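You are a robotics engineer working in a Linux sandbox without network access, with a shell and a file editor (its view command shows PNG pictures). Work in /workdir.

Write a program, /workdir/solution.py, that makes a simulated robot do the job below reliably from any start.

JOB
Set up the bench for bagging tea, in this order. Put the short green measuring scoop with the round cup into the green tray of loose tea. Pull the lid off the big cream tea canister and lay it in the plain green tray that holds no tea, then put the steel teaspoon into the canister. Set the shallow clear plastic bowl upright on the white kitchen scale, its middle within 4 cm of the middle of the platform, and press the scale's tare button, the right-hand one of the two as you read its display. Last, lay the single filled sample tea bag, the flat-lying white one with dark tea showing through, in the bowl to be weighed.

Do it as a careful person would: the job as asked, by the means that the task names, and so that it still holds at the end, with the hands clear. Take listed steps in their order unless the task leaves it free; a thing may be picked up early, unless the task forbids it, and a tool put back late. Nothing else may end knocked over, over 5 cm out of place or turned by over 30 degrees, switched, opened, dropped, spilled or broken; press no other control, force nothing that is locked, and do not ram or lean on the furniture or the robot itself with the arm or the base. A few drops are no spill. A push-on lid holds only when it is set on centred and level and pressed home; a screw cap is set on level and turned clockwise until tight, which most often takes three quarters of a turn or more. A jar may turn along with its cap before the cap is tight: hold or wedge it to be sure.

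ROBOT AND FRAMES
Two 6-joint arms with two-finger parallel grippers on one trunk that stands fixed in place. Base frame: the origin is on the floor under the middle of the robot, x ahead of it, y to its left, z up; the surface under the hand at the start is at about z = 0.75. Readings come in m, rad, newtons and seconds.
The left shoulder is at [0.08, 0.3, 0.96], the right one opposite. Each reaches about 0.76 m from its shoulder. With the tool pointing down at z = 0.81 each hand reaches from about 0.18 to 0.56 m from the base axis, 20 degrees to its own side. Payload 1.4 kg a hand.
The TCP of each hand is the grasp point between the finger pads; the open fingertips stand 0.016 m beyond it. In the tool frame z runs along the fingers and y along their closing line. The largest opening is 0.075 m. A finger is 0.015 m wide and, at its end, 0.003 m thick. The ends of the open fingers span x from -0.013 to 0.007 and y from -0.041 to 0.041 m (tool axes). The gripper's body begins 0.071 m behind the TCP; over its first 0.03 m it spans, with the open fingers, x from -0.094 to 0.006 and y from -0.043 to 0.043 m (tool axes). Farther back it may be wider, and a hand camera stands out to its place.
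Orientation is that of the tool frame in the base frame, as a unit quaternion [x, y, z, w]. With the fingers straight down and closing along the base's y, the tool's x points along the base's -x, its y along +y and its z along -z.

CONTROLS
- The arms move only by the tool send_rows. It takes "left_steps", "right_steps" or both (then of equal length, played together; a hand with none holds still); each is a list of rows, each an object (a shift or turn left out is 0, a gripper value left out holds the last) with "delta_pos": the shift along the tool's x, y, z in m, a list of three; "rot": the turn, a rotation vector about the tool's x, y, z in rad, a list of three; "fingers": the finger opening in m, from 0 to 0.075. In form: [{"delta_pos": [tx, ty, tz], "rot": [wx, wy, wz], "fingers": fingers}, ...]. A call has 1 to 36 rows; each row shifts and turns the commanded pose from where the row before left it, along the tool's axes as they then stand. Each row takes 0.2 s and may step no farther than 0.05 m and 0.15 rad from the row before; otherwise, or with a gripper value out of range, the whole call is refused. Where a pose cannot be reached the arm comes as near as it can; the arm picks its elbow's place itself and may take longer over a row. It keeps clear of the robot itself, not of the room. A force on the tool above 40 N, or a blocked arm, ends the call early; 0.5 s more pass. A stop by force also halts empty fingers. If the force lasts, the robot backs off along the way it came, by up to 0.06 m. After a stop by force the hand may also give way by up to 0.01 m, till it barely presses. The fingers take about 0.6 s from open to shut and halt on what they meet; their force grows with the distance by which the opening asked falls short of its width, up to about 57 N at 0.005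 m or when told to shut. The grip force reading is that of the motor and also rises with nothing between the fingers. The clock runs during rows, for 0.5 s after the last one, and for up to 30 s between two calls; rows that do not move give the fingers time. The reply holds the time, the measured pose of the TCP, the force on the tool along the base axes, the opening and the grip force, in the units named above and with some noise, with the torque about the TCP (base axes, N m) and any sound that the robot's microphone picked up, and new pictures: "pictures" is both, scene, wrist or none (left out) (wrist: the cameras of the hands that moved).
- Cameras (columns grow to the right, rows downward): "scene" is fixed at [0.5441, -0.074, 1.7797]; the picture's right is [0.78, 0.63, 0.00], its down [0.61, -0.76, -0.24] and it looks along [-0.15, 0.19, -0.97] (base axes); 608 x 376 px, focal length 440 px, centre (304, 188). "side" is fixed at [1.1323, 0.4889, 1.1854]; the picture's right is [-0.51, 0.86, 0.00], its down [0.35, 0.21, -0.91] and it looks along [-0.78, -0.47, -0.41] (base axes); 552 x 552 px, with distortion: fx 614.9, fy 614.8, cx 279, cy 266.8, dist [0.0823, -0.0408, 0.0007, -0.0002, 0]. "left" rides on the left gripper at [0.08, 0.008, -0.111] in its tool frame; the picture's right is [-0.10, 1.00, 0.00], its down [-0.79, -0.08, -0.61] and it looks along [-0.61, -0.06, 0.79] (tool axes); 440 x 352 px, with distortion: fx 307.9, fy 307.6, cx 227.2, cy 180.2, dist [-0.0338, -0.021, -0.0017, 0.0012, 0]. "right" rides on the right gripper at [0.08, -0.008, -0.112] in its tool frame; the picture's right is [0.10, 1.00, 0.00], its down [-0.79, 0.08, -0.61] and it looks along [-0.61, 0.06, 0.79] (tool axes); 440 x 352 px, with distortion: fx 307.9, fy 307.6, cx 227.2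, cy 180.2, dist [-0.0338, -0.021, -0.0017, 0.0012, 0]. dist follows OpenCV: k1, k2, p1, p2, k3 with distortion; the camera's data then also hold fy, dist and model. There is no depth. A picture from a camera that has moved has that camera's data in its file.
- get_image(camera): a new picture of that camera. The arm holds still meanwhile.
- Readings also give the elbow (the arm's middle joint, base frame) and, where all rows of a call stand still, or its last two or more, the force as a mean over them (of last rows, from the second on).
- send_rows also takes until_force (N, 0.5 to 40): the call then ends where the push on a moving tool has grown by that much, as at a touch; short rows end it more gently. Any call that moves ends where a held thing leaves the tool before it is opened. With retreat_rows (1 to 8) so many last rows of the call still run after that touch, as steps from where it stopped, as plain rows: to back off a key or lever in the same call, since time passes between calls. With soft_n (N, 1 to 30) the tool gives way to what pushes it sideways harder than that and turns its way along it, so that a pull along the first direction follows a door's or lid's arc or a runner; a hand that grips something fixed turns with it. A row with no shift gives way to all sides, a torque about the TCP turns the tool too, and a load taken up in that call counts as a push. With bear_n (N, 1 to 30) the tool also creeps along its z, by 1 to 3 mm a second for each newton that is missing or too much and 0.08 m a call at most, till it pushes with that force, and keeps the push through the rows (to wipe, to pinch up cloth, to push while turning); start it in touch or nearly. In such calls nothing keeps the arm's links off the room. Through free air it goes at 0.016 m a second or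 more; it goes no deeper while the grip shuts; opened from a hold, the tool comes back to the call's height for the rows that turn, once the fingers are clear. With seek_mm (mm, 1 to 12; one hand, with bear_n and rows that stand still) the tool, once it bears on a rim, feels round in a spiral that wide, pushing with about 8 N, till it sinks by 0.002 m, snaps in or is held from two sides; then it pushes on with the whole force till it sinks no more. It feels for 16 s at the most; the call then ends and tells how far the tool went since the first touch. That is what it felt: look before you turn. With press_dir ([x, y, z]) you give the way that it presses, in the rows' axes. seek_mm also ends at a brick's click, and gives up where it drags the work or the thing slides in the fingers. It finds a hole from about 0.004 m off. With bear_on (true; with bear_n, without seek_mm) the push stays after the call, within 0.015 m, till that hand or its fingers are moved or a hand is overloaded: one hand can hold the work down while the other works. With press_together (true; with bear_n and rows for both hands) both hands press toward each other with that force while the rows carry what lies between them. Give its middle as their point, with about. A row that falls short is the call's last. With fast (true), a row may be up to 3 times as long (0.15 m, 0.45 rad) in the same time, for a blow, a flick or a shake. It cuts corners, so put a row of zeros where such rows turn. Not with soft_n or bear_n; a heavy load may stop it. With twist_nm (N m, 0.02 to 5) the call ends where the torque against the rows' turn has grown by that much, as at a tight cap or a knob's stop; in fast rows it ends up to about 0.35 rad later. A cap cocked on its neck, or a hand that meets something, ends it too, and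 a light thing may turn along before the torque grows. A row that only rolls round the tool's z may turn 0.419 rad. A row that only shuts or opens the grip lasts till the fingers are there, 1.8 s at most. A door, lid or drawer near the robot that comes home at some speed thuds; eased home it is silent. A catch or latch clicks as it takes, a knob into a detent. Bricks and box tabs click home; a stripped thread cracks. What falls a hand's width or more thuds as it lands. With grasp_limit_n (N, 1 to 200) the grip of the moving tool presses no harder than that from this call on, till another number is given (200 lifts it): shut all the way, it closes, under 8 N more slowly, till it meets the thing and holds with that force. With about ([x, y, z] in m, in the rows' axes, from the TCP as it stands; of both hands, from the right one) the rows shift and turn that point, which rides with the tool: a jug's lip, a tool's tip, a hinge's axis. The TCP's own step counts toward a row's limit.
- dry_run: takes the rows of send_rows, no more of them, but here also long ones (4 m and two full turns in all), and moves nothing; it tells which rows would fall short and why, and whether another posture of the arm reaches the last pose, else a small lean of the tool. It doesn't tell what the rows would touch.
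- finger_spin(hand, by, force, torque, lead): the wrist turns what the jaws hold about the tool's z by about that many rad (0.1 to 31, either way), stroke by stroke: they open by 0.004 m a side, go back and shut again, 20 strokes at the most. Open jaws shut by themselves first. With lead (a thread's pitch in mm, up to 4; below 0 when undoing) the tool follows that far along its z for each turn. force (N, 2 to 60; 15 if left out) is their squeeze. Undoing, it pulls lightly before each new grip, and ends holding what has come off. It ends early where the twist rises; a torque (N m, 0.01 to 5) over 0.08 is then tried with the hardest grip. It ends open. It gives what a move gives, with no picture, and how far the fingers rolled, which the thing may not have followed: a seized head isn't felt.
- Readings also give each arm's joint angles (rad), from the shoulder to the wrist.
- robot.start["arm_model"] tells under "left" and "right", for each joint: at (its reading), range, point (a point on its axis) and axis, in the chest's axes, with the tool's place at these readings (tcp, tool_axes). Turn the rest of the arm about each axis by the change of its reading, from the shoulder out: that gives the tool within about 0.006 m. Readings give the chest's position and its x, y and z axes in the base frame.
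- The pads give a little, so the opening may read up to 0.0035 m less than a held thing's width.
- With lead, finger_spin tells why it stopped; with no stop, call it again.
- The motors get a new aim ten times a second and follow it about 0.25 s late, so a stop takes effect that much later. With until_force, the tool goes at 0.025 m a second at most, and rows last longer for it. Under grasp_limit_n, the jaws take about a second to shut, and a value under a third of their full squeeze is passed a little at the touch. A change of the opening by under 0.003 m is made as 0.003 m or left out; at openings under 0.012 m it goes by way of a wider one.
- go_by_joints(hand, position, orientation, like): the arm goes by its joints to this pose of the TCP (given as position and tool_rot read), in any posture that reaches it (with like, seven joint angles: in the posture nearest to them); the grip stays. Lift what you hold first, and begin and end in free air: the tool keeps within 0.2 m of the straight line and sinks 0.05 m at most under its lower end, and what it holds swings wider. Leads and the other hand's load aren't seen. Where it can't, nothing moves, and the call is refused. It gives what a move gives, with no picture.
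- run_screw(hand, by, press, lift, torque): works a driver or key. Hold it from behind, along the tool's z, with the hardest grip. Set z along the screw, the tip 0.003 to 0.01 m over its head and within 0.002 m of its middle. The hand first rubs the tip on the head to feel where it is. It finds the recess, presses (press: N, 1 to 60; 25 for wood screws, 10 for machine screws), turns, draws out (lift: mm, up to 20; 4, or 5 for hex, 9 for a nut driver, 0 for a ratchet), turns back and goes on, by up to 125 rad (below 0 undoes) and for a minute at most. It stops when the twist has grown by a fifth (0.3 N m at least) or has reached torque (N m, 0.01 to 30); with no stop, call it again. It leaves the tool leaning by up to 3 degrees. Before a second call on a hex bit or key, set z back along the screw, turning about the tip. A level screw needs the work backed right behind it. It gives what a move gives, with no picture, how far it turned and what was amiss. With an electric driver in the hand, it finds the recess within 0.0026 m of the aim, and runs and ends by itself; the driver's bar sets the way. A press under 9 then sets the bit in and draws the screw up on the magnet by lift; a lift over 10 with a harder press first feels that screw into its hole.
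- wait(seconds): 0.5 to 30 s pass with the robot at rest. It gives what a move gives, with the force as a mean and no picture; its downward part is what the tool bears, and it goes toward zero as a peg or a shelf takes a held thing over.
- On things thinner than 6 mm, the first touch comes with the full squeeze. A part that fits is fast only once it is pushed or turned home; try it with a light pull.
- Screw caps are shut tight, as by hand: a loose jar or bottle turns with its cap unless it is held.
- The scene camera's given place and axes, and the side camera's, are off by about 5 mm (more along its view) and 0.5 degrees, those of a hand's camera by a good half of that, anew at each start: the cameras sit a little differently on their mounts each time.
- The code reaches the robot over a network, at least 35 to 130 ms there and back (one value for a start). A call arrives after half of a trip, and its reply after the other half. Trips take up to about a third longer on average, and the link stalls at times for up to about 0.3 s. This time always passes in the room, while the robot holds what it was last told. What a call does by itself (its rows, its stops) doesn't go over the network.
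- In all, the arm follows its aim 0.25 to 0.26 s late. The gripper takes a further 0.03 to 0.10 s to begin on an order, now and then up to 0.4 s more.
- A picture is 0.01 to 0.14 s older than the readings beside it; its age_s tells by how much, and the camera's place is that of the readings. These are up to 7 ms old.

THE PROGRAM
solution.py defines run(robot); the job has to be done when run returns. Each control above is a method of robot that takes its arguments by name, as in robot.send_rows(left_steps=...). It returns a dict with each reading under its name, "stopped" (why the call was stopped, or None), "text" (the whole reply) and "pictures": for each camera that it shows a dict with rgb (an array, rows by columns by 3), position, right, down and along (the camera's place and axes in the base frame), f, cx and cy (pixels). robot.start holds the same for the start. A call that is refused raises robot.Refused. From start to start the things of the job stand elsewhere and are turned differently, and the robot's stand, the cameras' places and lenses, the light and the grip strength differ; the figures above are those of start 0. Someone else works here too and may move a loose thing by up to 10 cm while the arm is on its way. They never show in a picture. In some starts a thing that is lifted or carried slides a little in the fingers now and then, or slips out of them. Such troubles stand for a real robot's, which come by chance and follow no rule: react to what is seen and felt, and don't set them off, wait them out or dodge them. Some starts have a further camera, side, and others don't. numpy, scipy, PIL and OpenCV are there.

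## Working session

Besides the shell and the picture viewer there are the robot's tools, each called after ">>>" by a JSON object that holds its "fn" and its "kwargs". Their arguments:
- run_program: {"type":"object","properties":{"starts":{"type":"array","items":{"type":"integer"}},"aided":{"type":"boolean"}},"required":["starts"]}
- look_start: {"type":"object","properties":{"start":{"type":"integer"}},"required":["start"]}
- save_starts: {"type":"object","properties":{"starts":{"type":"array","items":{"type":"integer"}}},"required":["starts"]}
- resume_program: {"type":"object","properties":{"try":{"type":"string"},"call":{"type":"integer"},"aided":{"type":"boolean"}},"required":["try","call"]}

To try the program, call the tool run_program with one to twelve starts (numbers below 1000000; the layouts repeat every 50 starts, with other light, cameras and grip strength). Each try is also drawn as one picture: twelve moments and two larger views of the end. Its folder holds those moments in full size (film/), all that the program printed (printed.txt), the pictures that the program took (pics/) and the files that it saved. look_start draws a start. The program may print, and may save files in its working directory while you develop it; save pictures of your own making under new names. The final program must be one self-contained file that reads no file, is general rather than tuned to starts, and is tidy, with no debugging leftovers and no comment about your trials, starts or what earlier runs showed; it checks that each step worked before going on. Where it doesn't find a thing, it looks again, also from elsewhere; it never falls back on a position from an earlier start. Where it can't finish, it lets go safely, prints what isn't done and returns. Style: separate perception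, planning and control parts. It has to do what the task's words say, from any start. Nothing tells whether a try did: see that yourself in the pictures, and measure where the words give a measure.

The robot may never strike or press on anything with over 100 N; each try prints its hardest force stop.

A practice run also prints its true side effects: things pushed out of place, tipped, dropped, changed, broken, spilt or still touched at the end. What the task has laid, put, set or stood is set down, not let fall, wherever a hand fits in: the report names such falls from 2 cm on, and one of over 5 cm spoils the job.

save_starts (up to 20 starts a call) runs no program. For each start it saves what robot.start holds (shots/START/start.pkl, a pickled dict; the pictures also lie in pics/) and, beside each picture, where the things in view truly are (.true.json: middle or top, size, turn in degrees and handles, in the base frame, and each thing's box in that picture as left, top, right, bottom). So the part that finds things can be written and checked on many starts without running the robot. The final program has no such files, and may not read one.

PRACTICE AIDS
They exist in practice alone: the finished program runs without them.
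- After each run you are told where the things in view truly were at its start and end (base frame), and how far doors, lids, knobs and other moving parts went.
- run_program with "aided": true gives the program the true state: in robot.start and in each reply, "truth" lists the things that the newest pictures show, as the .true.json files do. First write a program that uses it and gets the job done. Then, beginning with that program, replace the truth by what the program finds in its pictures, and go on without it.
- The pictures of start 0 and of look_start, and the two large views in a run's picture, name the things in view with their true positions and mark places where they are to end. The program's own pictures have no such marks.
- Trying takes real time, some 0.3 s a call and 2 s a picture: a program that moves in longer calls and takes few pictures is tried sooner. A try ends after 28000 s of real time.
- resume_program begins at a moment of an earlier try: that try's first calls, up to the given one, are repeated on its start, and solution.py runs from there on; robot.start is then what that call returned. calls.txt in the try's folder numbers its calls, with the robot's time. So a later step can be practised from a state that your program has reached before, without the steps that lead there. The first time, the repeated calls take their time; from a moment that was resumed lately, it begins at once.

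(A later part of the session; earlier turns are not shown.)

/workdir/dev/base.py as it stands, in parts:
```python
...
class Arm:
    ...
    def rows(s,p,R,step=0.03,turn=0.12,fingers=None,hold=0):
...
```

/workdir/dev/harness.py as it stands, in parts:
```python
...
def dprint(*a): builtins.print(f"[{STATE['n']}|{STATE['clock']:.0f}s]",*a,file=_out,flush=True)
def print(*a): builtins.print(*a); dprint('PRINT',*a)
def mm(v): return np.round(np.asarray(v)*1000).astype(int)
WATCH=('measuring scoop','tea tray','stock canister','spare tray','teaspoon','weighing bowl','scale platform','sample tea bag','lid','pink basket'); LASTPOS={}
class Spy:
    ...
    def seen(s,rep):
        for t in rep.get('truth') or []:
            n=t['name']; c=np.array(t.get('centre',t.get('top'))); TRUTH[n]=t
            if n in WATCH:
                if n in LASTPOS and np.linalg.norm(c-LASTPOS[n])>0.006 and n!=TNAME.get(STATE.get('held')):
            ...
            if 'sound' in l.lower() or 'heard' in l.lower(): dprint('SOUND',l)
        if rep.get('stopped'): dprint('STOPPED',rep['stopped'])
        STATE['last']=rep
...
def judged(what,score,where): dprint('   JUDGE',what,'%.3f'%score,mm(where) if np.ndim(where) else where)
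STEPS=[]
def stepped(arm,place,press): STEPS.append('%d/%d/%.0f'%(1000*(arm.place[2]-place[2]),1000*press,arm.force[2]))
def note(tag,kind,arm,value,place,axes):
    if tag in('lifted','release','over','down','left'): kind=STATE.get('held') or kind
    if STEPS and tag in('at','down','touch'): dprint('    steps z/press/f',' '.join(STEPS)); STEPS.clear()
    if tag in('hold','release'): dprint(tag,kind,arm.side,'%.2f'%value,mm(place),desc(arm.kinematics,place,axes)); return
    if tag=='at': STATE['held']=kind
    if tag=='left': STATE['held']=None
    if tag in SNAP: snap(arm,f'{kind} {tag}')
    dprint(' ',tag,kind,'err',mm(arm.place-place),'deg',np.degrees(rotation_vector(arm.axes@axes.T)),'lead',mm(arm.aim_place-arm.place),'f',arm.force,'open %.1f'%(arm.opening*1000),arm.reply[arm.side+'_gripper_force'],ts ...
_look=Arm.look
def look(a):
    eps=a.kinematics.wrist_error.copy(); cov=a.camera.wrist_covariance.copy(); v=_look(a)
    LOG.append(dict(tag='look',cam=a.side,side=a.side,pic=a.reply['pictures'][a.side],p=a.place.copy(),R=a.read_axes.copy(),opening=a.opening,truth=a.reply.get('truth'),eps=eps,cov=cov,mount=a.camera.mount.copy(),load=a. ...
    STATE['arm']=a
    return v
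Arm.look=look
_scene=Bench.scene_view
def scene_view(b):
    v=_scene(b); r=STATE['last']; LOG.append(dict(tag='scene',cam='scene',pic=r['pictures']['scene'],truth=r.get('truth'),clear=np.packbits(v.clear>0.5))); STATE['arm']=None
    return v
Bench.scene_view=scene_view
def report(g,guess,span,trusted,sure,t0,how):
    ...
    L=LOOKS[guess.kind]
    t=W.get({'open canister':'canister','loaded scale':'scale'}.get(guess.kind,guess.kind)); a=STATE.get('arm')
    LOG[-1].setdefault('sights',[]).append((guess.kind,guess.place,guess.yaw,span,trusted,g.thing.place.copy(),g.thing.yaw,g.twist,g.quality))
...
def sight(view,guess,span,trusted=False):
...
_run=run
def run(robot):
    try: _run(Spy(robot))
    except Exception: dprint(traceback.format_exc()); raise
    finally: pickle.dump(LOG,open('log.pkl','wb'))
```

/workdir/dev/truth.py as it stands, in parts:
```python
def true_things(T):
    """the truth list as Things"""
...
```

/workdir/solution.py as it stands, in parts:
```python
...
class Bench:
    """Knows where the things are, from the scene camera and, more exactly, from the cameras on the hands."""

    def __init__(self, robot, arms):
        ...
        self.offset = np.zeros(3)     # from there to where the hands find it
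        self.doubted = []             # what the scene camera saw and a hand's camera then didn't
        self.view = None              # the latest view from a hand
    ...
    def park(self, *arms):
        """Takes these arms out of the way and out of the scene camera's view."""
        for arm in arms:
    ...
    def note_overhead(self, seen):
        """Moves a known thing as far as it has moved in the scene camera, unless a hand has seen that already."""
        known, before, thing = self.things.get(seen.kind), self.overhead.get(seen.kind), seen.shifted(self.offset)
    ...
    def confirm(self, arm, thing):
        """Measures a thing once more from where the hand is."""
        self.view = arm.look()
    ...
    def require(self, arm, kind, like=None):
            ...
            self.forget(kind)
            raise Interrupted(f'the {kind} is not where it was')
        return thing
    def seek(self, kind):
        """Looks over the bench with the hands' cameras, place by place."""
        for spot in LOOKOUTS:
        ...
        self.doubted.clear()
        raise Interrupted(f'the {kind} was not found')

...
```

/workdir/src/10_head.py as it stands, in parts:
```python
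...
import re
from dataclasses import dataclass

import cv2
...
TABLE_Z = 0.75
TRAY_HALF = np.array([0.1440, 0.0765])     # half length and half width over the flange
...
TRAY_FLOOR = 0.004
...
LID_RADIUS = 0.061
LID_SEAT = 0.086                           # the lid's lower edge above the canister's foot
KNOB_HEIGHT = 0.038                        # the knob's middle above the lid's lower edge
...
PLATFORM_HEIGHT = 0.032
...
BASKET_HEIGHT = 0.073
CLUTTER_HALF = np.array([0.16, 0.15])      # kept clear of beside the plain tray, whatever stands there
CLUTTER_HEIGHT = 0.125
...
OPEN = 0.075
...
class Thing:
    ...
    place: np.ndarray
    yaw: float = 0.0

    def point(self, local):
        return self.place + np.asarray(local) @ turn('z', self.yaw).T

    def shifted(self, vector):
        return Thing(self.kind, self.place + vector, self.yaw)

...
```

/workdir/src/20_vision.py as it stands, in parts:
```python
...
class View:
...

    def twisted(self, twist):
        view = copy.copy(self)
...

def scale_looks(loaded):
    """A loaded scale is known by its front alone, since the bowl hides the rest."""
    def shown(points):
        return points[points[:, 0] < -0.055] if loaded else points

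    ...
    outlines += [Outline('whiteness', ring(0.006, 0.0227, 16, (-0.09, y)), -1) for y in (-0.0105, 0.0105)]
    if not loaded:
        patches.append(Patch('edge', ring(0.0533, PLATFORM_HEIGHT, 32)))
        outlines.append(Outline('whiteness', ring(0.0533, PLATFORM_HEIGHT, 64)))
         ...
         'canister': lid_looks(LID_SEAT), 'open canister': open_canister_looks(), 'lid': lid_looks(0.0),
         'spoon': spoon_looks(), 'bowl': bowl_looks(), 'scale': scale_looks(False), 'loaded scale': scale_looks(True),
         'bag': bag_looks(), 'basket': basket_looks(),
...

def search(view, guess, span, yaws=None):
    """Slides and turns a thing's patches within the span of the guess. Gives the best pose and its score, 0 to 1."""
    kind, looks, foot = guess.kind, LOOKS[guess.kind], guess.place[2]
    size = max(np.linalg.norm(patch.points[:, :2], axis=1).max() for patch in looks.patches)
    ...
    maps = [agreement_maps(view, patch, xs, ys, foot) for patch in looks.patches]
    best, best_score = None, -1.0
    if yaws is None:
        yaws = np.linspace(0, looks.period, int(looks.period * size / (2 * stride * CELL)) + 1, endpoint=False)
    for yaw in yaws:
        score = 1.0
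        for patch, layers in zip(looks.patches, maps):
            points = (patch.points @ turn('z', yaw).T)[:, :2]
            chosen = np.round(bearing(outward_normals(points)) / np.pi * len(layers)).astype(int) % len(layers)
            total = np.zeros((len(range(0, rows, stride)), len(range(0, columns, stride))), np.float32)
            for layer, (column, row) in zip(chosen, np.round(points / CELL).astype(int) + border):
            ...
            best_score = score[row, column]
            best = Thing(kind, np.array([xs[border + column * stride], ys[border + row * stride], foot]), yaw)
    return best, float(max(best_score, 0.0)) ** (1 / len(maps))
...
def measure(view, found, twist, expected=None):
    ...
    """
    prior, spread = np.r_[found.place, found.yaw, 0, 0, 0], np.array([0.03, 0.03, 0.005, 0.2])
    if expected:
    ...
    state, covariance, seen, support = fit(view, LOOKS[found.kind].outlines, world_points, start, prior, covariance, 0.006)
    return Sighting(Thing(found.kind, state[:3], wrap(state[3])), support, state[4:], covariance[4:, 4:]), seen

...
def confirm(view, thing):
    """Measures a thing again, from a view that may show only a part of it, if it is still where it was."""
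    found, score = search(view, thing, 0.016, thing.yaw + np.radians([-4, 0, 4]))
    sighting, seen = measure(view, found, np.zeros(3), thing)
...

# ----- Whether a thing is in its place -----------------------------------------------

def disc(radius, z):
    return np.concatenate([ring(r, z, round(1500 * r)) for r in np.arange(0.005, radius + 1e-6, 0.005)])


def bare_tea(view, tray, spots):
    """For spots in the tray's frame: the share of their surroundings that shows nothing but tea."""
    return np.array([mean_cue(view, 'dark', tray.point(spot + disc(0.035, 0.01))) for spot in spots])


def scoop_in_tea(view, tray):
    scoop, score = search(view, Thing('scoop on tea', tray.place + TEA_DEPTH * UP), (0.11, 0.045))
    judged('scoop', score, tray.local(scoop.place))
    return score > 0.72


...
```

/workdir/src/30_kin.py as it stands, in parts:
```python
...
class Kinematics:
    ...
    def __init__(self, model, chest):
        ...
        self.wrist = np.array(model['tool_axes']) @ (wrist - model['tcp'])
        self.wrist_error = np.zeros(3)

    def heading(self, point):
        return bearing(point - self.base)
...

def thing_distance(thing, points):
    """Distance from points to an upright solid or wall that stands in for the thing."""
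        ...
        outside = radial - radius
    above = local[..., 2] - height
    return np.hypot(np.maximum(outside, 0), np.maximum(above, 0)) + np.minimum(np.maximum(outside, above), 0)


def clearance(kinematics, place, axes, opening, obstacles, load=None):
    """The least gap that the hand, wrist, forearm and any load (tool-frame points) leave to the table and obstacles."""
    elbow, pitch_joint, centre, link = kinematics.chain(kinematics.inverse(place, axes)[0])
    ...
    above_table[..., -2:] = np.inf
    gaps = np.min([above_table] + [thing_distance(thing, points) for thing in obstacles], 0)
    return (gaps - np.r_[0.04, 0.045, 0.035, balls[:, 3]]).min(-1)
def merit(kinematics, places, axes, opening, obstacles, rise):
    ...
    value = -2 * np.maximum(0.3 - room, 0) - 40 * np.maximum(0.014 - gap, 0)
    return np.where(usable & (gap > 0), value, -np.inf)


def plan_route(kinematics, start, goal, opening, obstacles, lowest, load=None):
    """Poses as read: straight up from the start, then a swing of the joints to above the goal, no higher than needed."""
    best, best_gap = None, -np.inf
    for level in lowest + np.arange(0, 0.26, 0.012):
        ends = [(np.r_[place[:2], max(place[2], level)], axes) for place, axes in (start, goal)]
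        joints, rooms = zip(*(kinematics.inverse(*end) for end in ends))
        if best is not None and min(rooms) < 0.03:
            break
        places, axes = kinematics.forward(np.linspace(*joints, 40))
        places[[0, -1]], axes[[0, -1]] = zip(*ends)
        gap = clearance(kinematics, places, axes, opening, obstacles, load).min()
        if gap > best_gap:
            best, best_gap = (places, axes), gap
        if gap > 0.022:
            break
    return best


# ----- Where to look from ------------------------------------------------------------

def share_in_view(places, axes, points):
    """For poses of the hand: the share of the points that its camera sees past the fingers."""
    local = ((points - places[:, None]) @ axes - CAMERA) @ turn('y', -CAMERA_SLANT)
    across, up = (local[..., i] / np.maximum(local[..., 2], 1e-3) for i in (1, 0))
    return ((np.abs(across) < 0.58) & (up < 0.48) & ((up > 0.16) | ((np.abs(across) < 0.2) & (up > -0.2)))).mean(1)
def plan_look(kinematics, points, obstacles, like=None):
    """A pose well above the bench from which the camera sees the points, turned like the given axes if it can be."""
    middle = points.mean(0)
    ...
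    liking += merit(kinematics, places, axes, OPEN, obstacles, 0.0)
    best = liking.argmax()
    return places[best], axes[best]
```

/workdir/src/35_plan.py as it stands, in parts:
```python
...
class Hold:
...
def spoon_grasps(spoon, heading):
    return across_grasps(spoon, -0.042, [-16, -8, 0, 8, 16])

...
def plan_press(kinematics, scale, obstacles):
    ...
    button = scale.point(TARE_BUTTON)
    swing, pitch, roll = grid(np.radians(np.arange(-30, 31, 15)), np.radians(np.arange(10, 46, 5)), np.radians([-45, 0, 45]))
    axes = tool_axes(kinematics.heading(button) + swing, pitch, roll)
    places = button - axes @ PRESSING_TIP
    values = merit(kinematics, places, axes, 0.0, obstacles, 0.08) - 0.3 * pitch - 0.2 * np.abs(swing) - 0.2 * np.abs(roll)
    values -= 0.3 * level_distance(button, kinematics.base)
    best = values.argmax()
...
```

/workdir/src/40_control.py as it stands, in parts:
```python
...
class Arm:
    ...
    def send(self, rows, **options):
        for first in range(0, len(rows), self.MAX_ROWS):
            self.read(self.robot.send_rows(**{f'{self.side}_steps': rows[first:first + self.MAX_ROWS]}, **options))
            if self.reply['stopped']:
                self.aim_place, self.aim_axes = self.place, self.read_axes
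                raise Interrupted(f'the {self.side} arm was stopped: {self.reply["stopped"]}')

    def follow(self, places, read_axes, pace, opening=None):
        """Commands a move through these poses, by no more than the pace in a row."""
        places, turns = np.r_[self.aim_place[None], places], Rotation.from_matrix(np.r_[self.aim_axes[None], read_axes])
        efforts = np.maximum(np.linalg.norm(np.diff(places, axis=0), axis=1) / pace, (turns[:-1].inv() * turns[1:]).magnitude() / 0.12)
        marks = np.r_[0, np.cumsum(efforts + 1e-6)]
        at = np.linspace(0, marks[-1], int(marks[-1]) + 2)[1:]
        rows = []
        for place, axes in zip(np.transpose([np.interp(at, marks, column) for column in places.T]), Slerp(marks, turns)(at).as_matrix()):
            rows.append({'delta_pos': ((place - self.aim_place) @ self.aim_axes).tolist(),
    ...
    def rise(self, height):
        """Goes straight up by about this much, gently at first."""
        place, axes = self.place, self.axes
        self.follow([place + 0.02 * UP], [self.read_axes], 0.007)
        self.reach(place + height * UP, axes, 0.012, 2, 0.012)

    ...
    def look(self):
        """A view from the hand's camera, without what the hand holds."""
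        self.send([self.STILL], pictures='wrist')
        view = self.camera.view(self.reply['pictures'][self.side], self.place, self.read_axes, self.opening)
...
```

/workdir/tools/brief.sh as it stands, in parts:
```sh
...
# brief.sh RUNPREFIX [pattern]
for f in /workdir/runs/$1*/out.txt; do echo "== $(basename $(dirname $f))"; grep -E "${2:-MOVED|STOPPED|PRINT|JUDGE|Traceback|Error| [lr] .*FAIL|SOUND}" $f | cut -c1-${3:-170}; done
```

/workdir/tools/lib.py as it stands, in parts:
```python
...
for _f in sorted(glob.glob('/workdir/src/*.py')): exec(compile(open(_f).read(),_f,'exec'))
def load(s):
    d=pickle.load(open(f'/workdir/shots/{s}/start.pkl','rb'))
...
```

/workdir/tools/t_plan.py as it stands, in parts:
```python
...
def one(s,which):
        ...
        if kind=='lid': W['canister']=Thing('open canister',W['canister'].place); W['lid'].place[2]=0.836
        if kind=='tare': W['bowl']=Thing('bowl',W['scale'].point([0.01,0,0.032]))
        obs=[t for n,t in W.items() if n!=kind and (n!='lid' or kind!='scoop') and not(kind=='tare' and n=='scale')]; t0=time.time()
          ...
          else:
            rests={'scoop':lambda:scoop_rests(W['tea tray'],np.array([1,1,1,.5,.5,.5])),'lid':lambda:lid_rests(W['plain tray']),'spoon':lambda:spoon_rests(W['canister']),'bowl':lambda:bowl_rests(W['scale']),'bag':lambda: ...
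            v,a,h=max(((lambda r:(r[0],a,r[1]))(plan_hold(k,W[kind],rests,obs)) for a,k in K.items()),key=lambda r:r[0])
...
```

```bash
cd /workdir && cp -r src dev/src_010 && python3 - <<'EOF'
import re
def sub(f,a,b,n=1):
    s=open(f).read(); assert a in s,(f,a); open(f,'w').write(s.replace(a,b) if n==0 else s.replace(a,b,n))
f='src/10_head.py'
sub(f,'from dataclasses import dataclass\n','from dataclasses import dataclass, replace\n')
sub(f,'''    yaw: float = 0.0

    def point''','''    yaw: float = 0.0
    level: float = TABLE_Z      # the height of what it stands on

    def point''')
sub(f,"return Thing(self.kind, self.place + vector, self.yaw)","return replace(self, place=self.place + vector)")
f='src/20_vision.py'
sub(f,"kind, looks, foot = guess.kind, LOOKS[guess.kind], guess.place[2]","looks, foot = LOOKS[guess.kind], guess.place[2]")
sub(f,'''def search(view, guess, span, yaws=None):
    """Slides and turns a thing's patches within the span of the guess. Gives the best pose and its score, 0 to 1."""''',
'''def search(view, guess, span, yaws=None, pull=0.0):
    """Slides and turns a thing's patches within the span of the guess. Gives the best pose and its score, 0 to 1.

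    The pull is the share of its score that a pose loses at the end of the span.
    """''')
sub(f,'''    best, best_score = None, -1.0
    if yaws is None:''','''    nearness = 1 - pull * np.hypot(np.linspace(-1, 1, columns), np.linspace(-1, 1, rows)[:, None])[::stride, ::stride]
    best, best_score = None, -1.0
    if yaws is None:''')
sub(f,"        score = 1.0\n","        score = nearness\n")
sub(f,"total = np.zeros((len(range(0, rows, stride)), len(range(0, columns, stride))), np.float32)","total = np.zeros(nearness.shape, np.float32)")
sub(f,"best = Thing(kind, np.array([xs[border + column * stride], ys[border + row * stride], foot]), yaw)","best = replace(guess, place=np.array([xs[border + column * stride], ys[border + row * stride], foot]), yaw=yaw)")
sub(f,"prior, spread = np.r_[found.place, found.yaw, 0, 0, 0]","prior, spread = np.r_[found.place[:2], found.level, found.yaw, 0, 0, 0]")
sub(f,"Sighting(Thing(found.kind, state[:3], wrap(state[3])), support","Sighting(replace(found, place=state[:3], yaw=wrap(state[3])), support")
sub(f,"thing.yaw + np.radians([-4, 0, 4]))","thing.yaw + np.radians([-4, 0, 4]), pull=0.25)")
sub(f,'''# ----- Whether a thing is in its place -----------------------------------------------
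''','''# ----- Whether a thing is in its place -----------------------------------------------

def likeness(before, now, thing):
    """How alike two views from one fixed camera are along a thing's outlines: 1 if the same or hidden, 0 if unrelated."""
    band = np.zeros(now.clear.shape, np.uint8)
    for outline in LOOKS[thing.kind].outlines:
        pixels = np.round(now.project(thing.point(outline.points))).astype(np.int32)
        cv2.polylines(band, [cv2.convexHull(pixels) if outline.solid else pixels], True, 1, 7)
    shown = (band > 0) & (cv2.erode(np.minimum(before.clear, now.clear), np.ones((9, 9))) > 0.5)
    if shown.sum() < 0.12 * band.sum() + 20:
        return 1.0
    logarithms = (np.log(view.rgb.astype(np.float32) + 12) for view in (before, now))
    old, new = ((cv2.GaussianBlur(image, (0, 0), 1) - cv2.GaussianBlur(image, (0, 0), 3))[shown].ravel() for image in logarithms)
    return old @ new / np.sqrt((old @ old) * (new @ new))

''')
sub(f,"'loaded scale': scale_looks(True)","'scale front': scale_looks(True)")
sub(f,'''def scale_looks(loaded):
    """A loaded scale is known by its front alone, since the bowl hides the rest."""
    def shown(points):
        return points[points[:, 0] < -0.055] if loaded else points''','''def scale_looks(front_only):
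    """The whole scale, or the front that still shows while the bowl stands on it."""
    def shown(points):
        return points[points[:, 0] < -0.055] if front_only else points''')
sub(f,"    if not loaded:\n","    if not front_only:\n")
sub(f,'''    def twisted(self, twist):''','''    def without(self, points):
        view = copy.copy(self)
        view.clear = self.clear.copy()
        view.hide(points)
        return view

    def twisted(self, twist):''')
f='src/30_kin.py'
sub(f,"'loaded scale'","'scale front'")
sub(f,'''        self.wrist_error = np.zeros(3)
''','''        self.wrist_error = np.zeros(3)
        self.shunned = []     # poses in which something went wrong
''')
sub(f,'''def thing_distance(thing, points):''','''def solid_distance(outside, above):
    """Distance to an upright solid, from how far a point lies outside its side and above its top."""
    return np.hypot(np.maximum(outside, 0), np.maximum(above, 0)) + np.minimum(np.maximum(outside, above), 0)


def body_distance(kinematics, points):
    """Distance from points to the robot's trunk, which rises in two steps, and to the arm's own shoulder."""
    x, z, radial = points[..., 0], points[..., 2], np.linalg.norm((points - kinematics.base)[..., :2], axis=-1)
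    return np.min([solid_distance(x - 0.172, z - 0.88), solid_distance(x - 0.11, z - 0.98), solid_distance(radial - 0.09, z - 1.04)], 0)


def thing_distance(thing, points):''')
sub(f,'''    above = local[..., 2] - height
    return np.hypot(np.maximum(outside, 0), np.maximum(above, 0)) + np.minimum(np.maximum(outside, above), 0)
''','''    return solid_distance(outside, local[..., 2] - height)
''')
sub(f,"leave to the table and obstacles.","leave to what is round them.")
sub(f,"gaps = np.min([above_table] + [","gaps = np.min([above_table, body_distance(kinematics, points)] + [")
sub(f,'''    return np.where(usable & (gap > 0), value, -np.inf)
''','''    for place, shunned_axes in kinematics.shunned:
        unlike = np.linalg.norm(places - place, axis=1) / 0.2 + np.linalg.norm(axes - shunned_axes, axis=(1, 2))
        value -= 0.5 * np.maximum(1 - unlike, 0)
    return np.where(usable & (gap > 0), value, -np.inf)


def ceiling(kinematics, place, axes):
    """The height to which the hand can rise straight from this pose as read."""
    places = place + np.arange(0, 0.3, 0.005)[:, None] * UP
    room = kinematics.inverse(places, axes)[1]
    return places[np.r_[room[1:] < min(room[0], 0.1), True].argmax(), 2]
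''')
s=open(f).read(); a=s.index('def plan_route'); b=s.index('# ----- Where to look from')
s=s[:a]+'''def plan_route(kinematics, start, goal, opening, obstacles, lowest, load=None):
    """Poses as read: straight up from the start, then a swing of the joints to above the goal, no higher than needed.

    Where the hand can't rise far enough at either end, the shoulder lifts it in between.
    """
    ceilings = [ceiling(kinematics, *end) for end in (start, goal)]
    arch = np.minimum(1.5 * np.sin(np.linspace(0, np.pi, 40)), 1)
    best, best_gap = None, -np.inf
    for level in lowest + np.arange(0, 0.26, 0.012):
        ends = [(np.r_[place[:2], np.clip(level, place[2], top)], axes) for (place, axes), top in zip((start, goal), ceilings)]
        joints = np.linspace(*(kinematics.inverse(*end)[0] for end in ends), 40)
        joints[:, 1] -= arch * 2 * max(level - min(ceilings), 0)
        places, axes = kinematics.forward(joints)
        places[[0, -1]], axes[[0, -1]] = zip(*ends)
        gap = clearance(kinematics, places, axes, opening, obstacles, load).min()
        if gap > best_gap + 0.001:
            best, best_gap = (places, axes), gap
        if gap > 0.022:
            break
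    routed(best, best_gap)
    return best


'''+s[b:]
s=s.replace('''    best = liking.argmax()
    return places[best], axes[best]''','''    best = liking.argmax()
    return liking[best], places[best], axes[best]''').replace("turned like the given axes if it can be.","turned like the given axes if it can be.")
open(f,'w').write(s)
f='src/35_plan.py'
sub(f,"across_grasps(spoon, -0.042,","across_grasps(spoon, -0.035,")
sub(f,"np.radians(np.arange(10, 46, 5)), np.radians([-45, 0, 45]))","np.radians(np.arange(0, 41, 5)), np.radians(np.arange(-90, 91, 15)))")
sub(f,'''- 0.3 * pitch - 0.2 * np.abs(swing) - 0.2 * np.abs(roll)
''','''- 0.3 * pitch - 0.2 * np.abs(swing) - 0.1 * np.abs(roll)
    values -= 1.5 * np.maximum((axes @ turn('y', -CAMERA_SLANT))[:, 2, 2] + 0.6, 0)     # the camera looks down steeply enough
''')
f='src/40_control.py'
sub(f,'''            self.read(self.robot.send_rows(**{f'{self.side}_steps': rows[first:first + self.MAX_ROWS]}, **options))
            if self.reply['stopped']:
                self.aim_place, self.aim_axes = self.place, self.read_axes
                raise Interrupted(f'the {self.side} arm was stopped: {self.reply["stopped"]}')
''','''            try:
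                self.read(self.robot.send_rows(**{f'{self.side}_steps': rows[first:first + self.MAX_ROWS]}, **options))
                trouble = self.reply['stopped'] or ('out of reach' in self.reply['text'] and 'it fell short')
            except self.robot.Refused as refusal:
                trouble = refusal
            if trouble:
                self.aim_place, self.aim_axes = self.place, self.read_axes
                raise Interrupted(f'the {self.side} arm was stopped: {trouble}')

    def shun(self):
        """Later plans keep away from the pose that the hand is in."""
        self.kinematics.shunned.append((self.place, self.axes))
''')
sub(f,'''        place, axes = self.place, self.axes
        self.follow([place + 0.02 * UP]''','''        place, axes = self.place, self.axes
        height = min(height, ceiling(self.kinematics, place, self.read_axes) - place[2])
        self.follow([place + min(height, 0.02) * UP]''')
EOF
cat > src/45_bench.py <<'EOF'


# =====================================================================================
# Keeping track of the bench
# =====================================================================================

PARKING = {'left': (np.array([0.22, 0.50, 1.0]), tool_axes(np.radians(50), np.radians(5))),
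           'right': (np.array([0.26, -0.34, 1.0]), tool_axes(np.radians(-10), np.radians(5)))}
BENCH_MIDDLE, BENCH_SPAN = np.array([0.56, 0.0, TABLE_Z]), (0.28, 0.5)
LOOKOUTS = [np.array([x, y, TABLE_Z]) for x in (0.40, 0.60) for y in (-0.28, -0.09, 0.10, 0.29)]
# The second of each pair shows best from above, so it is placed by its distance from the first.
NEIGHBOURS = {'tea tray': 'plain tray', 'scale': 'basket'}


class Bench:
    """Knows where the things are, from the scene camera and, more exactly, from the cameras on the hands."""

    def __init__(self, robot, arms):
        self.robot, self.arms = robot, arms
        self.things = {}
        self.overhead = {}            # where the scene camera last saw each thing
        self.overhead_views = {}      # and the view in which it did
        self.offset = np.zeros(3)     # from there to where the hands find it
        self.doubted = []             # what the scene camera saw and a hand's camera then didn't
        self.view = None              # the latest view from a hand

    def obstacles(self, *left_out):
        things = [thing for kind, thing in self.things.items() if kind not in left_out]
        if 'plain tray' in self.things:
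            tray = self.things['plain tray']
            beside = [tray.point([0, side * (TRAY_HALF[1] + 0.025 + CLUTTER_HALF[1]), 0]) for side in (-1, 1)]
            things.append(Thing('clutter', max(beside, key=lambda place: place[1]), tray.yaw))
        return things

    def change(self, kind, new_kind):
        """The same thing is from now on known by other looks."""
        for known in (self.things, self.overhead):
            if kind in known:
                known[new_kind] = replace(known.pop(kind), kind=new_kind)
        self.overhead_views[new_kind] = self.overhead_views.get(kind)

    def forget(self, kind):
        self.things.pop(kind, None)
        self.overhead.pop(kind, None)

    def park(self, *arms):
        """Takes these arms out of the way and out of the scene camera's view."""
        for arm in arms:
            place, axes = PARKING[arm.side]
            if np.linalg.norm(arm.place - place) > 0.04:
                arm.travel(place, axes, self.obstacles(), place[2])

    def find(self, view, guess, span, known, trusted=False):
        """Looks for a thing near the guess. The empty bags in the basket are never taken for the sample."""
        if guess.kind == 'bag' and 'basket' in known:
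            view = view.without(known['basket'].point(frame(BASKET_HALF - 0.005, BASKET_HEIGHT)))
        return sight(view, guess, span, trusted)

    # ----- With the scene camera -----

    def scene_view(self):
        view = View(self.robot.get_image(camera='scene')['pictures']['scene'])
        for arm in self.arms:
            arm.hide_in(view)
        return view

    def looks_moved(self, kind, view, least_likeness=0.5):
        return kind in self.overhead and likeness(self.overhead_views[kind], view, self.overhead[kind]) < least_likeness

    def survey(self, *kinds):
        """Parks the arms and looks for these things from above: near where they were, else over the whole bench."""
        self.park(*self.arms)
        view = self.scene_view()
        for kind in kinds:
            if kind in self.overhead and not self.looks_moved(kind, view, 0.85):
                continue
            guesses = [(self.things[kind].shifted(-self.offset), 0.125)] if kind in self.things else []
            for guess, span in guesses + [(first_guess(kind, BENCH_MIDDLE), BENCH_SPAN)]:
                sighting = self.find(view, guess, span, self.overhead)
                if sighting and not any(doubt.kind == kind and level_distance(doubt.place, sighting.thing.place) < 0.01
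                                        for doubt in self.doubted):
                    self.note_overhead(sighting.thing, view)
                    break
            else:
                self.overhead.pop(kind, None)

    def note_overhead(self, seen, view):
        """Moves a known thing as far as it has moved in the scene camera, unless a hand has seen that already."""
        known, before, thing = self.things.get(seen.kind), self.overhead.get(seen.kind), seen.shifted(self.offset)
        if known:
            options = [known]
            if before:
                options.append(replace(known.shifted((seen.place - before.place) * [1, 1, 0]), yaw=seen.yaw))
            nearest = min(options, key=lambda option: level_distance(option.place, thing.place))
            if level_distance(nearest.place, thing.place) < 0.035:
                thing = nearest
        self.things[seen.kind], self.overhead[seen.kind], self.overhead_views[seen.kind] = thing, seen, view

    # ----- With the cameras on the hands -----

    def note_sighting(self, arm, sighting):
        if not sighting:
            return None
        arm.camera.learn(sighting)
        self.view = self.view.twisted(sighting.twist)
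        thing = self.things[sighting.thing.kind] = sighting.thing
        above, neighbour = self.overhead.get(thing.kind), self.overhead.get(NEIGHBOURS.get(thing.kind))
        if thing.kind in NEIGHBOURS and above and level_distance(above.place, thing.place) < 0.04:
            self.offset = (thing.place - above.place) * [1, 1, 0]
            if neighbour:
                self.things[neighbour.kind] = neighbour.shifted(self.offset)
        return thing

    def confirm(self, arm, thing):
        """Measures a thing once more from where the hand is."""
        self.view = arm.look()
        return self.note_sighting(arm, confirm(self.view, thing))

    def look_at(self, arm, points, like=None):
        self.park(*(other for other in self.arms if other is not arm))
        value, place, axes = plan_look(arm.kinematics, points, self.obstacles(), like)
        if value == -np.inf:
            raise Interrupted(f'the {arm.side} hand finds no place to look from')
        arm.travel(place, axes, self.obstacles(), opening=OPEN if arm.load is None else None)
        self.view = arm.look()

    def inspect(self, arm, kind, like=None):
        """A known thing as the hand's camera measures it; if it isn't seen from two sides, it has to be found anew."""
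        guess = self.things[kind]
        for _ in range(2):
            self.look_at(arm, guess.point(np.concatenate([outline.points for outline in LOOKS[kind].outlines])[::4]), like)
            if kind in NEIGHBOURS.values() and kind in self.overhead:
                return guess
            thing = self.note_sighting(arm, self.find(self.view, guess, 0.12, self.things, trusted=True))
            if thing:
                return thing
            arm.shun()
        if kind in self.overhead:
            self.doubted.append(self.overhead[kind])
        self.forget(kind)
        raise Interrupted(f'the {kind} is not where it was')

    def nearest_arm(self, place):
        return min(self.arms, key=lambda arm: level_distance(arm.kinematics.base, place))

    def seek(self, kind):
        """Looks over the bench with the hands' cameras, place by place."""
        for spot in LOOKOUTS:
            arm = self.nearest_arm(spot)
            self.look_at(arm, spot + ring(0.13, count=16))
            if self.note_sighting(arm, self.find(self.view, first_guess(kind, spot), 0.16, self.things)):
                return
        self.doubted.clear()
        raise Interrupted(f'the {kind} was not found')

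    def locate(self, *kinds):
        """Makes sure that the places of these things are known, and brings those of the others up to date."""
        self.survey(*dict.fromkeys([*self.overhead, *kinds]))
        for kind in kinds:
            if kind not in self.things:
                self.seek(kind)


def first_guess(kind, place):
    level = TABLE_Z + TRAY_FLOOR * (kind == 'scoop')
    return Thing(kind, np.r_[place[:2], level], level=level)
EOF
cat > src/50_job.py <<'EOF'


# =====================================================================================
# The job
# =====================================================================================

class Job:
    """The steps. Each one raises Interrupted unless it ends with its result seen or heard."""

    ATTEMPTS = 6

    def __init__(self, robot):
        self.arms = [Arm(robot, 'left'), Arm(robot, 'right')]
        self.bench = Bench(robot, self.arms)
        self.bare = np.ones(len(TEA_SPOTS))
        self.moved = set()    # the things that have been in a hand

    # ----- Moving a thing -----

    def piece(self, kind):
        """What the fingers take: the thing, or the lid of a shut canister."""
        thing = self.bench.things[kind]
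        return Thing('lid', thing.place + LID_SEAT * UP) if kind == 'canister' else thing

    def plan(self, arm, kind, rests):
        return plan_hold(arm.kinematics, self.piece(kind), rests(), self.bench.obstacles(kind))

    def choose_arm(self, kind, rests):
        values = [self.plan(arm, kind, rests)[0] for arm in self.arms]
        if max(values) == -np.inf:
            return self.bench.nearest_arm(self.bench.things[kind].place)
        return self.arms[np.argmax(values)]

    def holds(self, arm, handling):
        arm.send([arm.STILL])
        return handling.widths[0] < arm.opening < handling.widths[1]

    def take(self, arm, kind, rests):
        """Measures a thing from afar and again from just above, and grips it."""
        bench, handling = self.bench, HANDLING[self.piece(kind).kind]
        hold = self.plan(arm, kind, rests)[1]
        for _ in range(3):
            bench.inspect(arm, kind, hold and hold.pose(self.piece(kind))[1])
            value, hold = self.plan(arm, kind, rests)
            if not hold:
                raise Interrupted(f'the {arm.side} hand finds no way to take the {kind}')
            place, axes = hold.pose(self.piece(kind))
            note('hold', kind, arm, value, place, axes)
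            arm.travel(place + handling.hover * UP, axes, bench.obstacles(), place[2], handling.opening)
            arm.reach(place + handling.hover * UP, axes, 0.003, 2)
            if bench.confirm(arm, bench.things[kind]):
                break
        else:
            raise Interrupted(f'the {kind} was lost from sight')
        place, axes = hold.pose(self.piece(kind))
        arm.lower(place, axes, *((0.012, 0.011) if handling.flat else ()))
        note('at', kind, arm, value, place, axes)
        arm.grip(handling.shut, handling.squeeze)
        note('shut', kind, arm, value, place, axes)
        if not self.holds(arm, handling):
            raise Interrupted(f'the fingers missed the {kind}')
        arm.load = hold.in_hand(handling.body)
        self.moved.add(self.piece(kind).kind)
        bench.change('canister', 'open canister') if kind == 'canister' else bench.forget(kind)
        return hold

    def carry(self, arm, handling, hold, target, rests):
        """Takes what the hand holds to above the target. Gives the pose in which to let go."""
        value, place, axes = plan_release(arm.kinematics, handling, hold, rests(), self.bench.obstacles())
        note('release', target, arm, value, place, axes)
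        if value == -np.inf:
            raise Interrupted(f'the {arm.side} hand finds no way into the {target}')
        arm.travel(place + handling.entry * UP, axes, self.bench.obstacles(), place[2])
        note('over', target, arm, value, place, axes)
        return place, axes

    def put(self, arm, handling, hold, target, rests):
        """Lifts what the hand holds, carries it to the target, follows that if it was moved, and sets it down."""
        bench = self.bench
        arm.rise(0.03)
        note('lifted', target, arm, 0, arm.place, arm.axes)
        place, axes = self.carry(arm, handling, hold, target, rests)
        if bench.looks_moved(target, bench.scene_view()):
            bench.locate(target)
            place, axes = self.carry(arm, handling, hold, target, rests)
        if not self.holds(arm, handling):
            raise Interrupted('the hand has lost what it held')
        arm.lower(place, axes, handling.sink)
        if handling.snug:
            arm.shift(limited((axes @ hold.thing_axes)[:, 2] * [1, 1, 0], handling.snug), 0.006)
        note('down', target, arm, 0, place, axes)
        self.let_go(arm, handling.opening)
        note('left', target, arm, 0, place, axes)

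    def let_go(self, arm, opening):
        arm.load = None
        arm.grip(opening)
        arm.rise(0.06)

    def transfer(self, kind, target, rests, arm):
        """Moves a thing to the target; if that can't be done, back to where it was taken from."""
        handling = HANDLING[self.piece(kind).kind]
        hold = self.take(arm, kind, rests)
        origin = arm.place, arm.axes
        for _ in range(3):
            try:
                return self.put(arm, handling, hold, target, rests)
            except Interrupted:
                if arm.load is None or not self.holds(arm, handling):
                    raise
        arm.travel(origin[0] + handling.entry * UP, origin[1], self.bench.obstacles(), origin[0][2])
        arm.lower(*origin, handling.sink)
        self.let_go(arm, handling.opening)
        raise Interrupted(f'the {kind} could not be put into its place')

    def recover(self):
        """Frees the fingers and takes the hands up and away."""
        for arm in self.arms:
            arm.shun()
            if arm.opening < 0.024 or arm.load is not None:
                self.let_go(arm, min(arm.opening + 0.025, OPEN))
        self.bench.park(*self.arms)

    # ----- The steps -----

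    def inspect(self, kind, arm=None):
        return self.bench.inspect(arm or self.bench.nearest_arm(self.bench.things[kind].place), kind)

    def put_scoop(self):
        bench = self.bench

        def rests():
            return scoop_rests(bench.things['tea tray'], self.bare)

        def is_done():
            tray = self.inspect('tea tray')
            self.bare = bare_tea(bench.view, tray, TEA_SPOTS)
            return 'scoop' in self.moved and scoop_in_tea(bench.view, tray)

        bench.locate('tea tray', 'plain tray')
        if is_done():
            return
        if 'scoop' not in bench.things:
            bench.locate('scoop')
        self.transfer('scoop', 'tea tray', rests, self.choose_arm('scoop', rests))
        if not is_done():
            raise Interrupted('the scoop is not in the tea')

    def lay_lid(self):
        bench = self.bench

        def rests():
            return lid_rests(bench.things['plain tray'])

        def is_done():
            tray = self.inspect('plain tray')
            return lid_in_tray(bench.view, tray)

        bench.locate('plain tray')
        if 'lid' in self.moved and is_done():
            return
        kind = 'lid' if 'open canister' in bench.things else 'canister'
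        if kind not in bench.things:
            bench.locate(kind)
        self.transfer(kind, 'plain tray', rests, self.choose_arm(kind, rests))
        if not is_done():
            raise Interrupted('the lid is not in the plain tray')

    def put_spoon(self):
        bench = self.bench

        def rests():
            return spoon_rests(bench.things['open canister'])

        bench.locate('open canister', 'spoon')
        arm = self.choose_arm('spoon', rests)
        self.inspect('open canister', arm)
        self.transfer('spoon', 'open canister', rests, arm)
        self.inspect('open canister', arm)

    def bowl_is_on_scale(self):
        bowl, scale = self.inspect('bowl'), self.bench.things['scale front']
        judged('bowl', level_distance(bowl.place, scale.place), scale.local(bowl.place))
        return level_distance(bowl.place, scale.place) < 0.032

    def set_bowl(self):
        bench = self.bench
        scale = 'scale front' if 'scale front' in bench.things else 'scale'

        def rests():
            return bowl_rests(bench.things[scale], bench.obstacles(scale, 'bowl'))

        bench.locate(scale, 'bowl')
        arm = self.choose_arm('bowl', rests)
        self.inspect(scale, arm)
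        bench.change(scale, 'scale front')
        scale = 'scale front'
        self.transfer('bowl', scale, rests, arm)
        bench.things['bowl'] = Thing('bowl', rests().spots[0], level=TABLE_Z + PLATFORM_HEIGHT)
        if not self.bowl_is_on_scale():
            raise Interrupted('the bowl is not on the middle of the scale')

    def tare(self):
        bench = self.bench
        bench.locate('scale front')

        def plan(arm):
            return plan_press(arm.kinematics, bench.things['scale front'], bench.obstacles('scale front'))

        arm = max(self.arms, key=lambda candidate: plan(candidate)[0])
        scale = bench.inspect(arm, 'scale front', plan(arm)[1].pose(bench.things['scale front'])[1])
        value, hold = plan(arm)
        if value == -np.inf:
            raise Interrupted('the hand finds no way to the tare button')
        place, axes = hold.pose(scale)
        note('hold', 'tare', arm, value, place, axes)
        back = -axes[:, 2]
        arm.travel(place + 0.045 * back + 0.02 * UP, axes, bench.obstacles(), place[2], 0.0)
        for height in (0.045 * back + 0.02 * UP, 0.03 * UP):
            arm.reach(place + height, axes)
            scale = bench.confirm(arm, scale)
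            if not scale:
                raise Interrupted('the buttons were lost from sight')
            place = hold.pose(scale)[0]
        arm.sounds.clear()
        arm.lower(place, axes, 0.0)
        note('touch', 'tare', arm, value, place, axes)
        while not any('click' in sound for sound in arm.sounds) and arm.place[2] - arm.aim_place[2] < 0.028 and arm.place[2] > place[2] - 0.015:
            arm.shift(-0.004 * UP)
            note('press', 'tare', arm, value, place, axes)
        arm.shift(-0.006 * UP)
        note('pressed', 'tare', arm, value, place, axes)
        arm.follow([place + 0.015 * UP, place + 0.06 * back + 0.02 * UP], [arm.aim_axes] * 2, 0.012)
        if not any('click' in sound for sound in arm.sounds):
            raise Interrupted('the tare button did not click')

    def lay_bag(self):
        bench = self.bench

        def rests():
            return bag_rests(bench.things['bowl'])

        def is_done():
            bowl = self.inspect('bowl')
            return 'bag' in self.moved and bag_in_bowl(bench.view, bowl)

        bench.locate('bowl')
        if is_done():
            return
        if 'bag' not in bench.things:
            bench.locate('bag')
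        self.transfer('bag', 'bowl', rests, self.choose_arm('bag', rests))
        if not is_done():
            raise Interrupted('the bag is not in the bowl')

    def attempt(self, step):
        """Tries a step until it has worked, and tells whether it has."""
        for attempt in range(self.ATTEMPTS):
            try:
                if attempt:
                    self.recover()
                step()
                return True
            except Interrupted as trouble:
                print(f'Trouble: {trouble}.')
        return False

    def do(self):
        steps = [('put the scoop into the tea', self.put_scoop), ('lay the lid in the plain tray', self.lay_lid),
                 ('put the teaspoon into the canister', self.put_spoon), ('set the bowl on the scale', self.set_bowl),
                 ('press the tare button', self.tare), ('lay the sample bag in the bowl', self.lay_bag)]
        self.attempt(lambda: self.bench.survey('tea tray', 'plain tray', 'scoop', 'canister', 'spoon', 'bowl', 'scale', 'basket', 'bag'))
        while steps and self.attempt(steps[0][1]):
            steps.pop(0)
        self.attempt(self.recover)
        print('Not done: ' + '; '.join(name for name, _ in steps) + '.' if steps else 'The bench is set up.')


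def run(robot):
    Job(robot).do()
EOF
python3 - <<'EOF'
f='/workdir/dev/harness.py'; s=open(f).read()
s=s.replace("'loaded scale':'scale'","'scale front':'scale'")
s=s.replace("STEPS=[]\n","""STEPS=[]
def routed(route,gap):
    if gap<0.012: dprint('   ROUTE gap %.0f'%(1000*gap),mm(route[0][0]),mm(route[0][20]),mm(route[0][-1]))
_likeness=likeness
def likeness(a,b,t):
    r=_likeness(a,b,t)
    if r<0.85: dprint('   like#%d'%(len(LOG)-1),t.kind,'%.2f'%r)
    return r
def verdict(spy):
    spy.get_image(camera='scene'); T=TRUTH; W=true_things(T); C=lambda n: np.array(T[n].get('centre',T[n].get('top'))); bad=[]
    def inside(n,tray,z): l=W[tray].local(C(n)); return abs(l[0])<0.13 and abs(l[1])<0.06 and l[2]<z
    if not inside('measuring scoop','tea tray',0.06): bad.append('scoop')
    if not inside('lid','plain tray',0.075): bad.append('lid')
    if not(level_distance(C('teaspoon'),C('stock canister'))<0.05 and T['teaspoon']['foot_top_z'][0]<0.82 and C('teaspoon')[2]>0.78): bad.append('spoon')
    d=level_distance(C('weighing bowl'),C('scale platform'))
    if not(d<0.04 and T['weighing bowl'].get('tilt',0)<6 and C('weighing bowl')[2]>0.79): bad.append('bowl')
    if not STATE.get('click'): bad.append('tare')
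    if not(level_distance(C('sample tea bag'),C('weighing bowl'))<0.045 and C('sample tea bag')[2]>0.78): bad.append('bag')
    shifts={n:int(1000*level_distance(C(n),FIRST[n])) for n in('tea tray','spare tray','stock canister','scale platform','pink basket') if n in FIRST}
    dprint('VERDICT','FAILED %s'%bad if bad else 'ok','bowl %.0f'%(1000*d),'scoop tilt',T['measuring scoop'].get('tilt'),'bag %.0f'%(1000*level_distance(C('sample tea bag'),C('weighing bowl'))),'shifts',{k:v for k,v in shifts.items() if v>3})
FIRST={}
""")
s=s.replace("TRUTH[n]=t\n","TRUTH[n]=t; FIRST.setdefault(n,c)\n")
s=s.replace("        if rep.get('stopped'):","        if 'click' in txt: STATE['click']=1\n        for l in txt.split('\\n'):\n            if 'out of reach' in l: dprint('SHORT',l)\n        if rep.get('stopped'):")
s=s.replace("    try: _run(Spy(robot))\n","    try:\n        spy=Spy(robot); _run(spy)\n        if TRUTH: verdict(spy)\n")
open(f,'w').write(s)
f='/workdir/tools/lib.py'; s=open(f).read()
s=s.replace("def load(s):","def routed(*a): pass\ndef judged(*a): pass\ndef load(s):",1); open(f,'w').write(s)
f='/workdir/tools/t_plan.py'; s=open(f).read()
s=s.replace("bowl_rests(W['scale'])","bowl_rests(W['scale'],[W['basket'],W['tea tray']])").replace("W['scale'].point([0.01,0,0.032])","bowl_rests(W['scale'],[W['basket'],W['tea tray']]).spots[0]"); open(f,'w').write(s)
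f='/workdir/tools/brief.sh'; s=open(f).read()
s=s.replace("MOVED|STOPPED|PRINT|JUDGE|Traceback|Error| [lr] .*FAIL|SOUND","MOVED|STOPPED|SHORT|ROUTE|Trouble|Not done|VERDICT|Traceback|Error|FAIL|thud").replace('$f | cut','$f | grep -v "MOVED sample tea bag.*tilt" | cut'); open(f,'w').write(s)
EOF
./build.sh && cd tools && python3 t_plan.py "range(40)" spoon | cut -c1-150
```

```text
0 spoon l -0.25 y  89 pit 12 lat -9 roll -37 rm0.45 cl30 | pit 70 lat 50 roll  16 rm0.32 cl11 tilt62 0.4s
1 spoon l -0.53 y  74 pit 16 lat  6 roll -53 rm0.43 cl23 | pit 59 lat  6 roll   3 rm0.63 cl16 tilt55 0.5s
2 spoon l -0.27 y   0 pit 16 lat 19 roll  49 rm0.44 cl27 | pit -0 lat-29 roll  90 rm0.50 cl15 tilt54 0.5s
3 spoon l -0.66 y   0 pit  6 lat  8 roll  56 rm0.59 cl14 | pit-25 lat-56 roll  60 rm0.55 cl2 tilt70 0.7s
4 spoon l -0.32 y   0 pit 18 lat 30 roll  57 rm0.49 cl24 | pit -7 lat-34 roll  77 rm0.63 cl15 tilt70 0.5s
5 spoon r -0.86 y  63 pit 25 lat-33 roll -50 rm0.80 cl22 | pit 29 lat 16 roll-104 rm0.24 cl5 tilt65 0.5s
6 spoon r -0.53 y  83 pit  5 lat-14 roll 109 rm0.16 cl19 | pit 54 lat 11 roll   8 rm0.57 cl15 tilt70 0.5s
7 spoon l -0.26 y   0 pit 15 lat 21 roll  53 rm0.71 cl27 | pit -1 lat-29 roll  88 rm0.53 cl15 tilt54 0.6s
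8 spoon r -0.11 y -94 pit  3 lat -4 roll -50 rm0.86 cl24 | pit 58 lat 10 roll   6 rm0.58 cl16 tilt54 0.3s
9 spoon r -0.11 y-104 pit  4 lat -3 roll -42 rm0.86 cl29 | pit 58 lat 10 roll   6 rm0.58 cl16 tilt54 0.2s
10 spoon l -0.26 y   0 pit 15 lat 21 roll  53 rm0.71 cl27 | pit -1 lat-29 roll  87 rm0.54 cl15 tilt54 0.6s
11 spoon l -0.36 y  62 pit 12 lat -4 roll -55 rm0.52 cl28 | pit 32 lat 59 roll  59 rm0.46 cl14 tilt55 0.6s
12 spoon l -0.28 y   0 pit 16 lat 19 roll  49 rm0.43 cl27 | pit -0 lat-29 roll  89 rm0.50 cl15 tilt54 0.5s
13 spoon r -0.39 y  94 pit  7 lat  7 roll 103 rm0.26 cl16 | pit 71 lat 37 roll   9 rm0.45 cl14 tilt71 0.3s
14 spoon r -0.56 y  81 pit  5 lat-14 roll 110 rm0.14 cl16 | pit 55 lat -5 roll  -3 rm0.54 cl15 tilt70 0.6s
15 spoon r -0.10 y-113 pit  4 lat -3 roll -37 rm0.94 cl19 | pit 49 lat 38 roll  28 rm0.75 cl16 tilt54 0.2s
16 spoon l -0.57 y  82 pit 17 lat  8 roll -35 rm0.43 cl25 | pit 56 lat 39 roll  23 rm0.30 cl16 tilt55 0.6s
17 spoon r -0.54 y 102 pit  7 lat  7 roll 104 rm0.24 cl11 | pit 73 lat 26 roll   5 rm0.60 cl14 tilt71 0.6s
18 spoon r -0.10 y-118 pit  4 lat -3 roll -30 rm1.04 cl28 | pit 35 lat 51 roll  48 rm0.56 cl16 tilt54 0.2s
19 spoon l -0.40 y   0 pit 23 lat 33 roll  52 rm0.39 cl22 | pit  2 lat-30 roll  94 rm0.41 cl15 tilt70 0.4s
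20 spoon r -0.10 y-103 pit  3 lat -4 roll -51 rm0.84 cl29 | pit 52 lat 34 roll  24 rm0.55 cl16 tilt54 0.2s
21 spoon l -0.26 y   0 pit 17 lat 18 roll  45 rm0.83 cl27 | pit -5 lat-29 roll  80 rm0.62 cl15 tilt54 0.6s
22 spoon l -0.59 y   0 pit  4 lat  9 roll-112 rm0.10 cl17 | pit 41 lat 18 roll  20 rm0.57 cl15 tilt54 0.5s
23 spoon l -0.40 y   0 pit 23 lat 33 roll  52 rm0.39 cl22 | pit  3 lat-30 roll  97 rm0.37 cl15 tilt70 0.6s
24 spoon r -0.11 y -87 pit  3 lat -4 roll -56 rm0.89 cl29 | pit 58 lat 10 roll   6 rm0.58 cl16 tilt54 0.2s
25 spoon l -0.55 y  85 pit 16 lat -5 roll -44 rm0.45 cl27 | pit 71 lat-46 roll -10 rm0.32 cl8 tilt63 0.5s
26 spoon r -0.10 y -97 pit  3 lat -4 roll -54 rm0.91 cl25 | pit 49 lat 39 roll  29 rm0.84 cl16 tilt54 0.2s
27 spoon l -0.25 y   0 pit 15 lat 21 roll  53 rm0.70 cl27 | pit -8 lat-28 roll  73 rm0.62 cl15 tilt54 0.6s
28 spoon r -0.11 y -81 pit  3 lat -4 roll -60 rm0.90 cl21 | pit 58 lat 12 roll   8 rm0.61 cl16 tilt54 0.2s
29 spoon r -0.42 y 100 pit  6 lat 11 roll 101 rm0.31 cl13 | pit 62 lat 24 roll   8 rm0.65 cl14 tilt55 0.5s
30 spoon l -0.66 y   0 pit  6 lat  8 roll  52 rm0.84 cl14 | pit -9 lat-60 roll  80 rm0.50 cl2 tilt70 0.6s
31 spoon r -0.33 y 102 pit -3 lat 10 roll 106 rm0.21 cl14 | pit 63 lat 15 roll   7 rm0.51 cl17 tilt54 0.4s
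32 spoon l -0.33 y   0 pit 18 lat 30 roll  57 rm0.49 cl24 | pit -2 lat-19 roll  84 rm0.59 cl14 tilt54 0.5s
33 spoon r -0.10 y -85 pit  2 lat -4 roll -62 rm0.97 cl29 | pit 32 lat 53 roll  52 rm0.53 cl16 tilt54 0.2s
34 spoon l -0.26 y   0 pit 15 lat 21 roll  53 rm0.71 cl27 | pit -0 lat-29 roll  90 rm0.49 cl15 tilt54 0.6s
35 spoon l -0.26 y   0 pit 17 lat 18 roll  45 rm0.83 cl27 | pit -5 lat-29 roll  80 rm0.61 cl15 tilt54 0.5s
36 spoon r -0.22 y  83 pit  2 lat-10 roll  99 rm0.32 cl14 | pit 39 lat 21 roll  24 rm0.61 cl15 tilt54 0.2s
37 spoon l -0.26 y   0 pit 16 lat 20 roll  50 rm1.06 cl27 | pit -5 lat-29 roll  80 rm0.66 cl15 tilt54 0.5s
38 spoon r -0.10 y-101 pit  4 lat -3 roll -44 rm0.95 cl29 | pit 34 lat 52 roll  50 rm0.62 cl16 tilt54 0.2s
39 spoon l -0.26 y   0 pit 15 lat 21 roll  53 rm0.71 cl27 | pit -1 lat-29 roll  87 rm0.54 cl15 tilt54 0.6s
```

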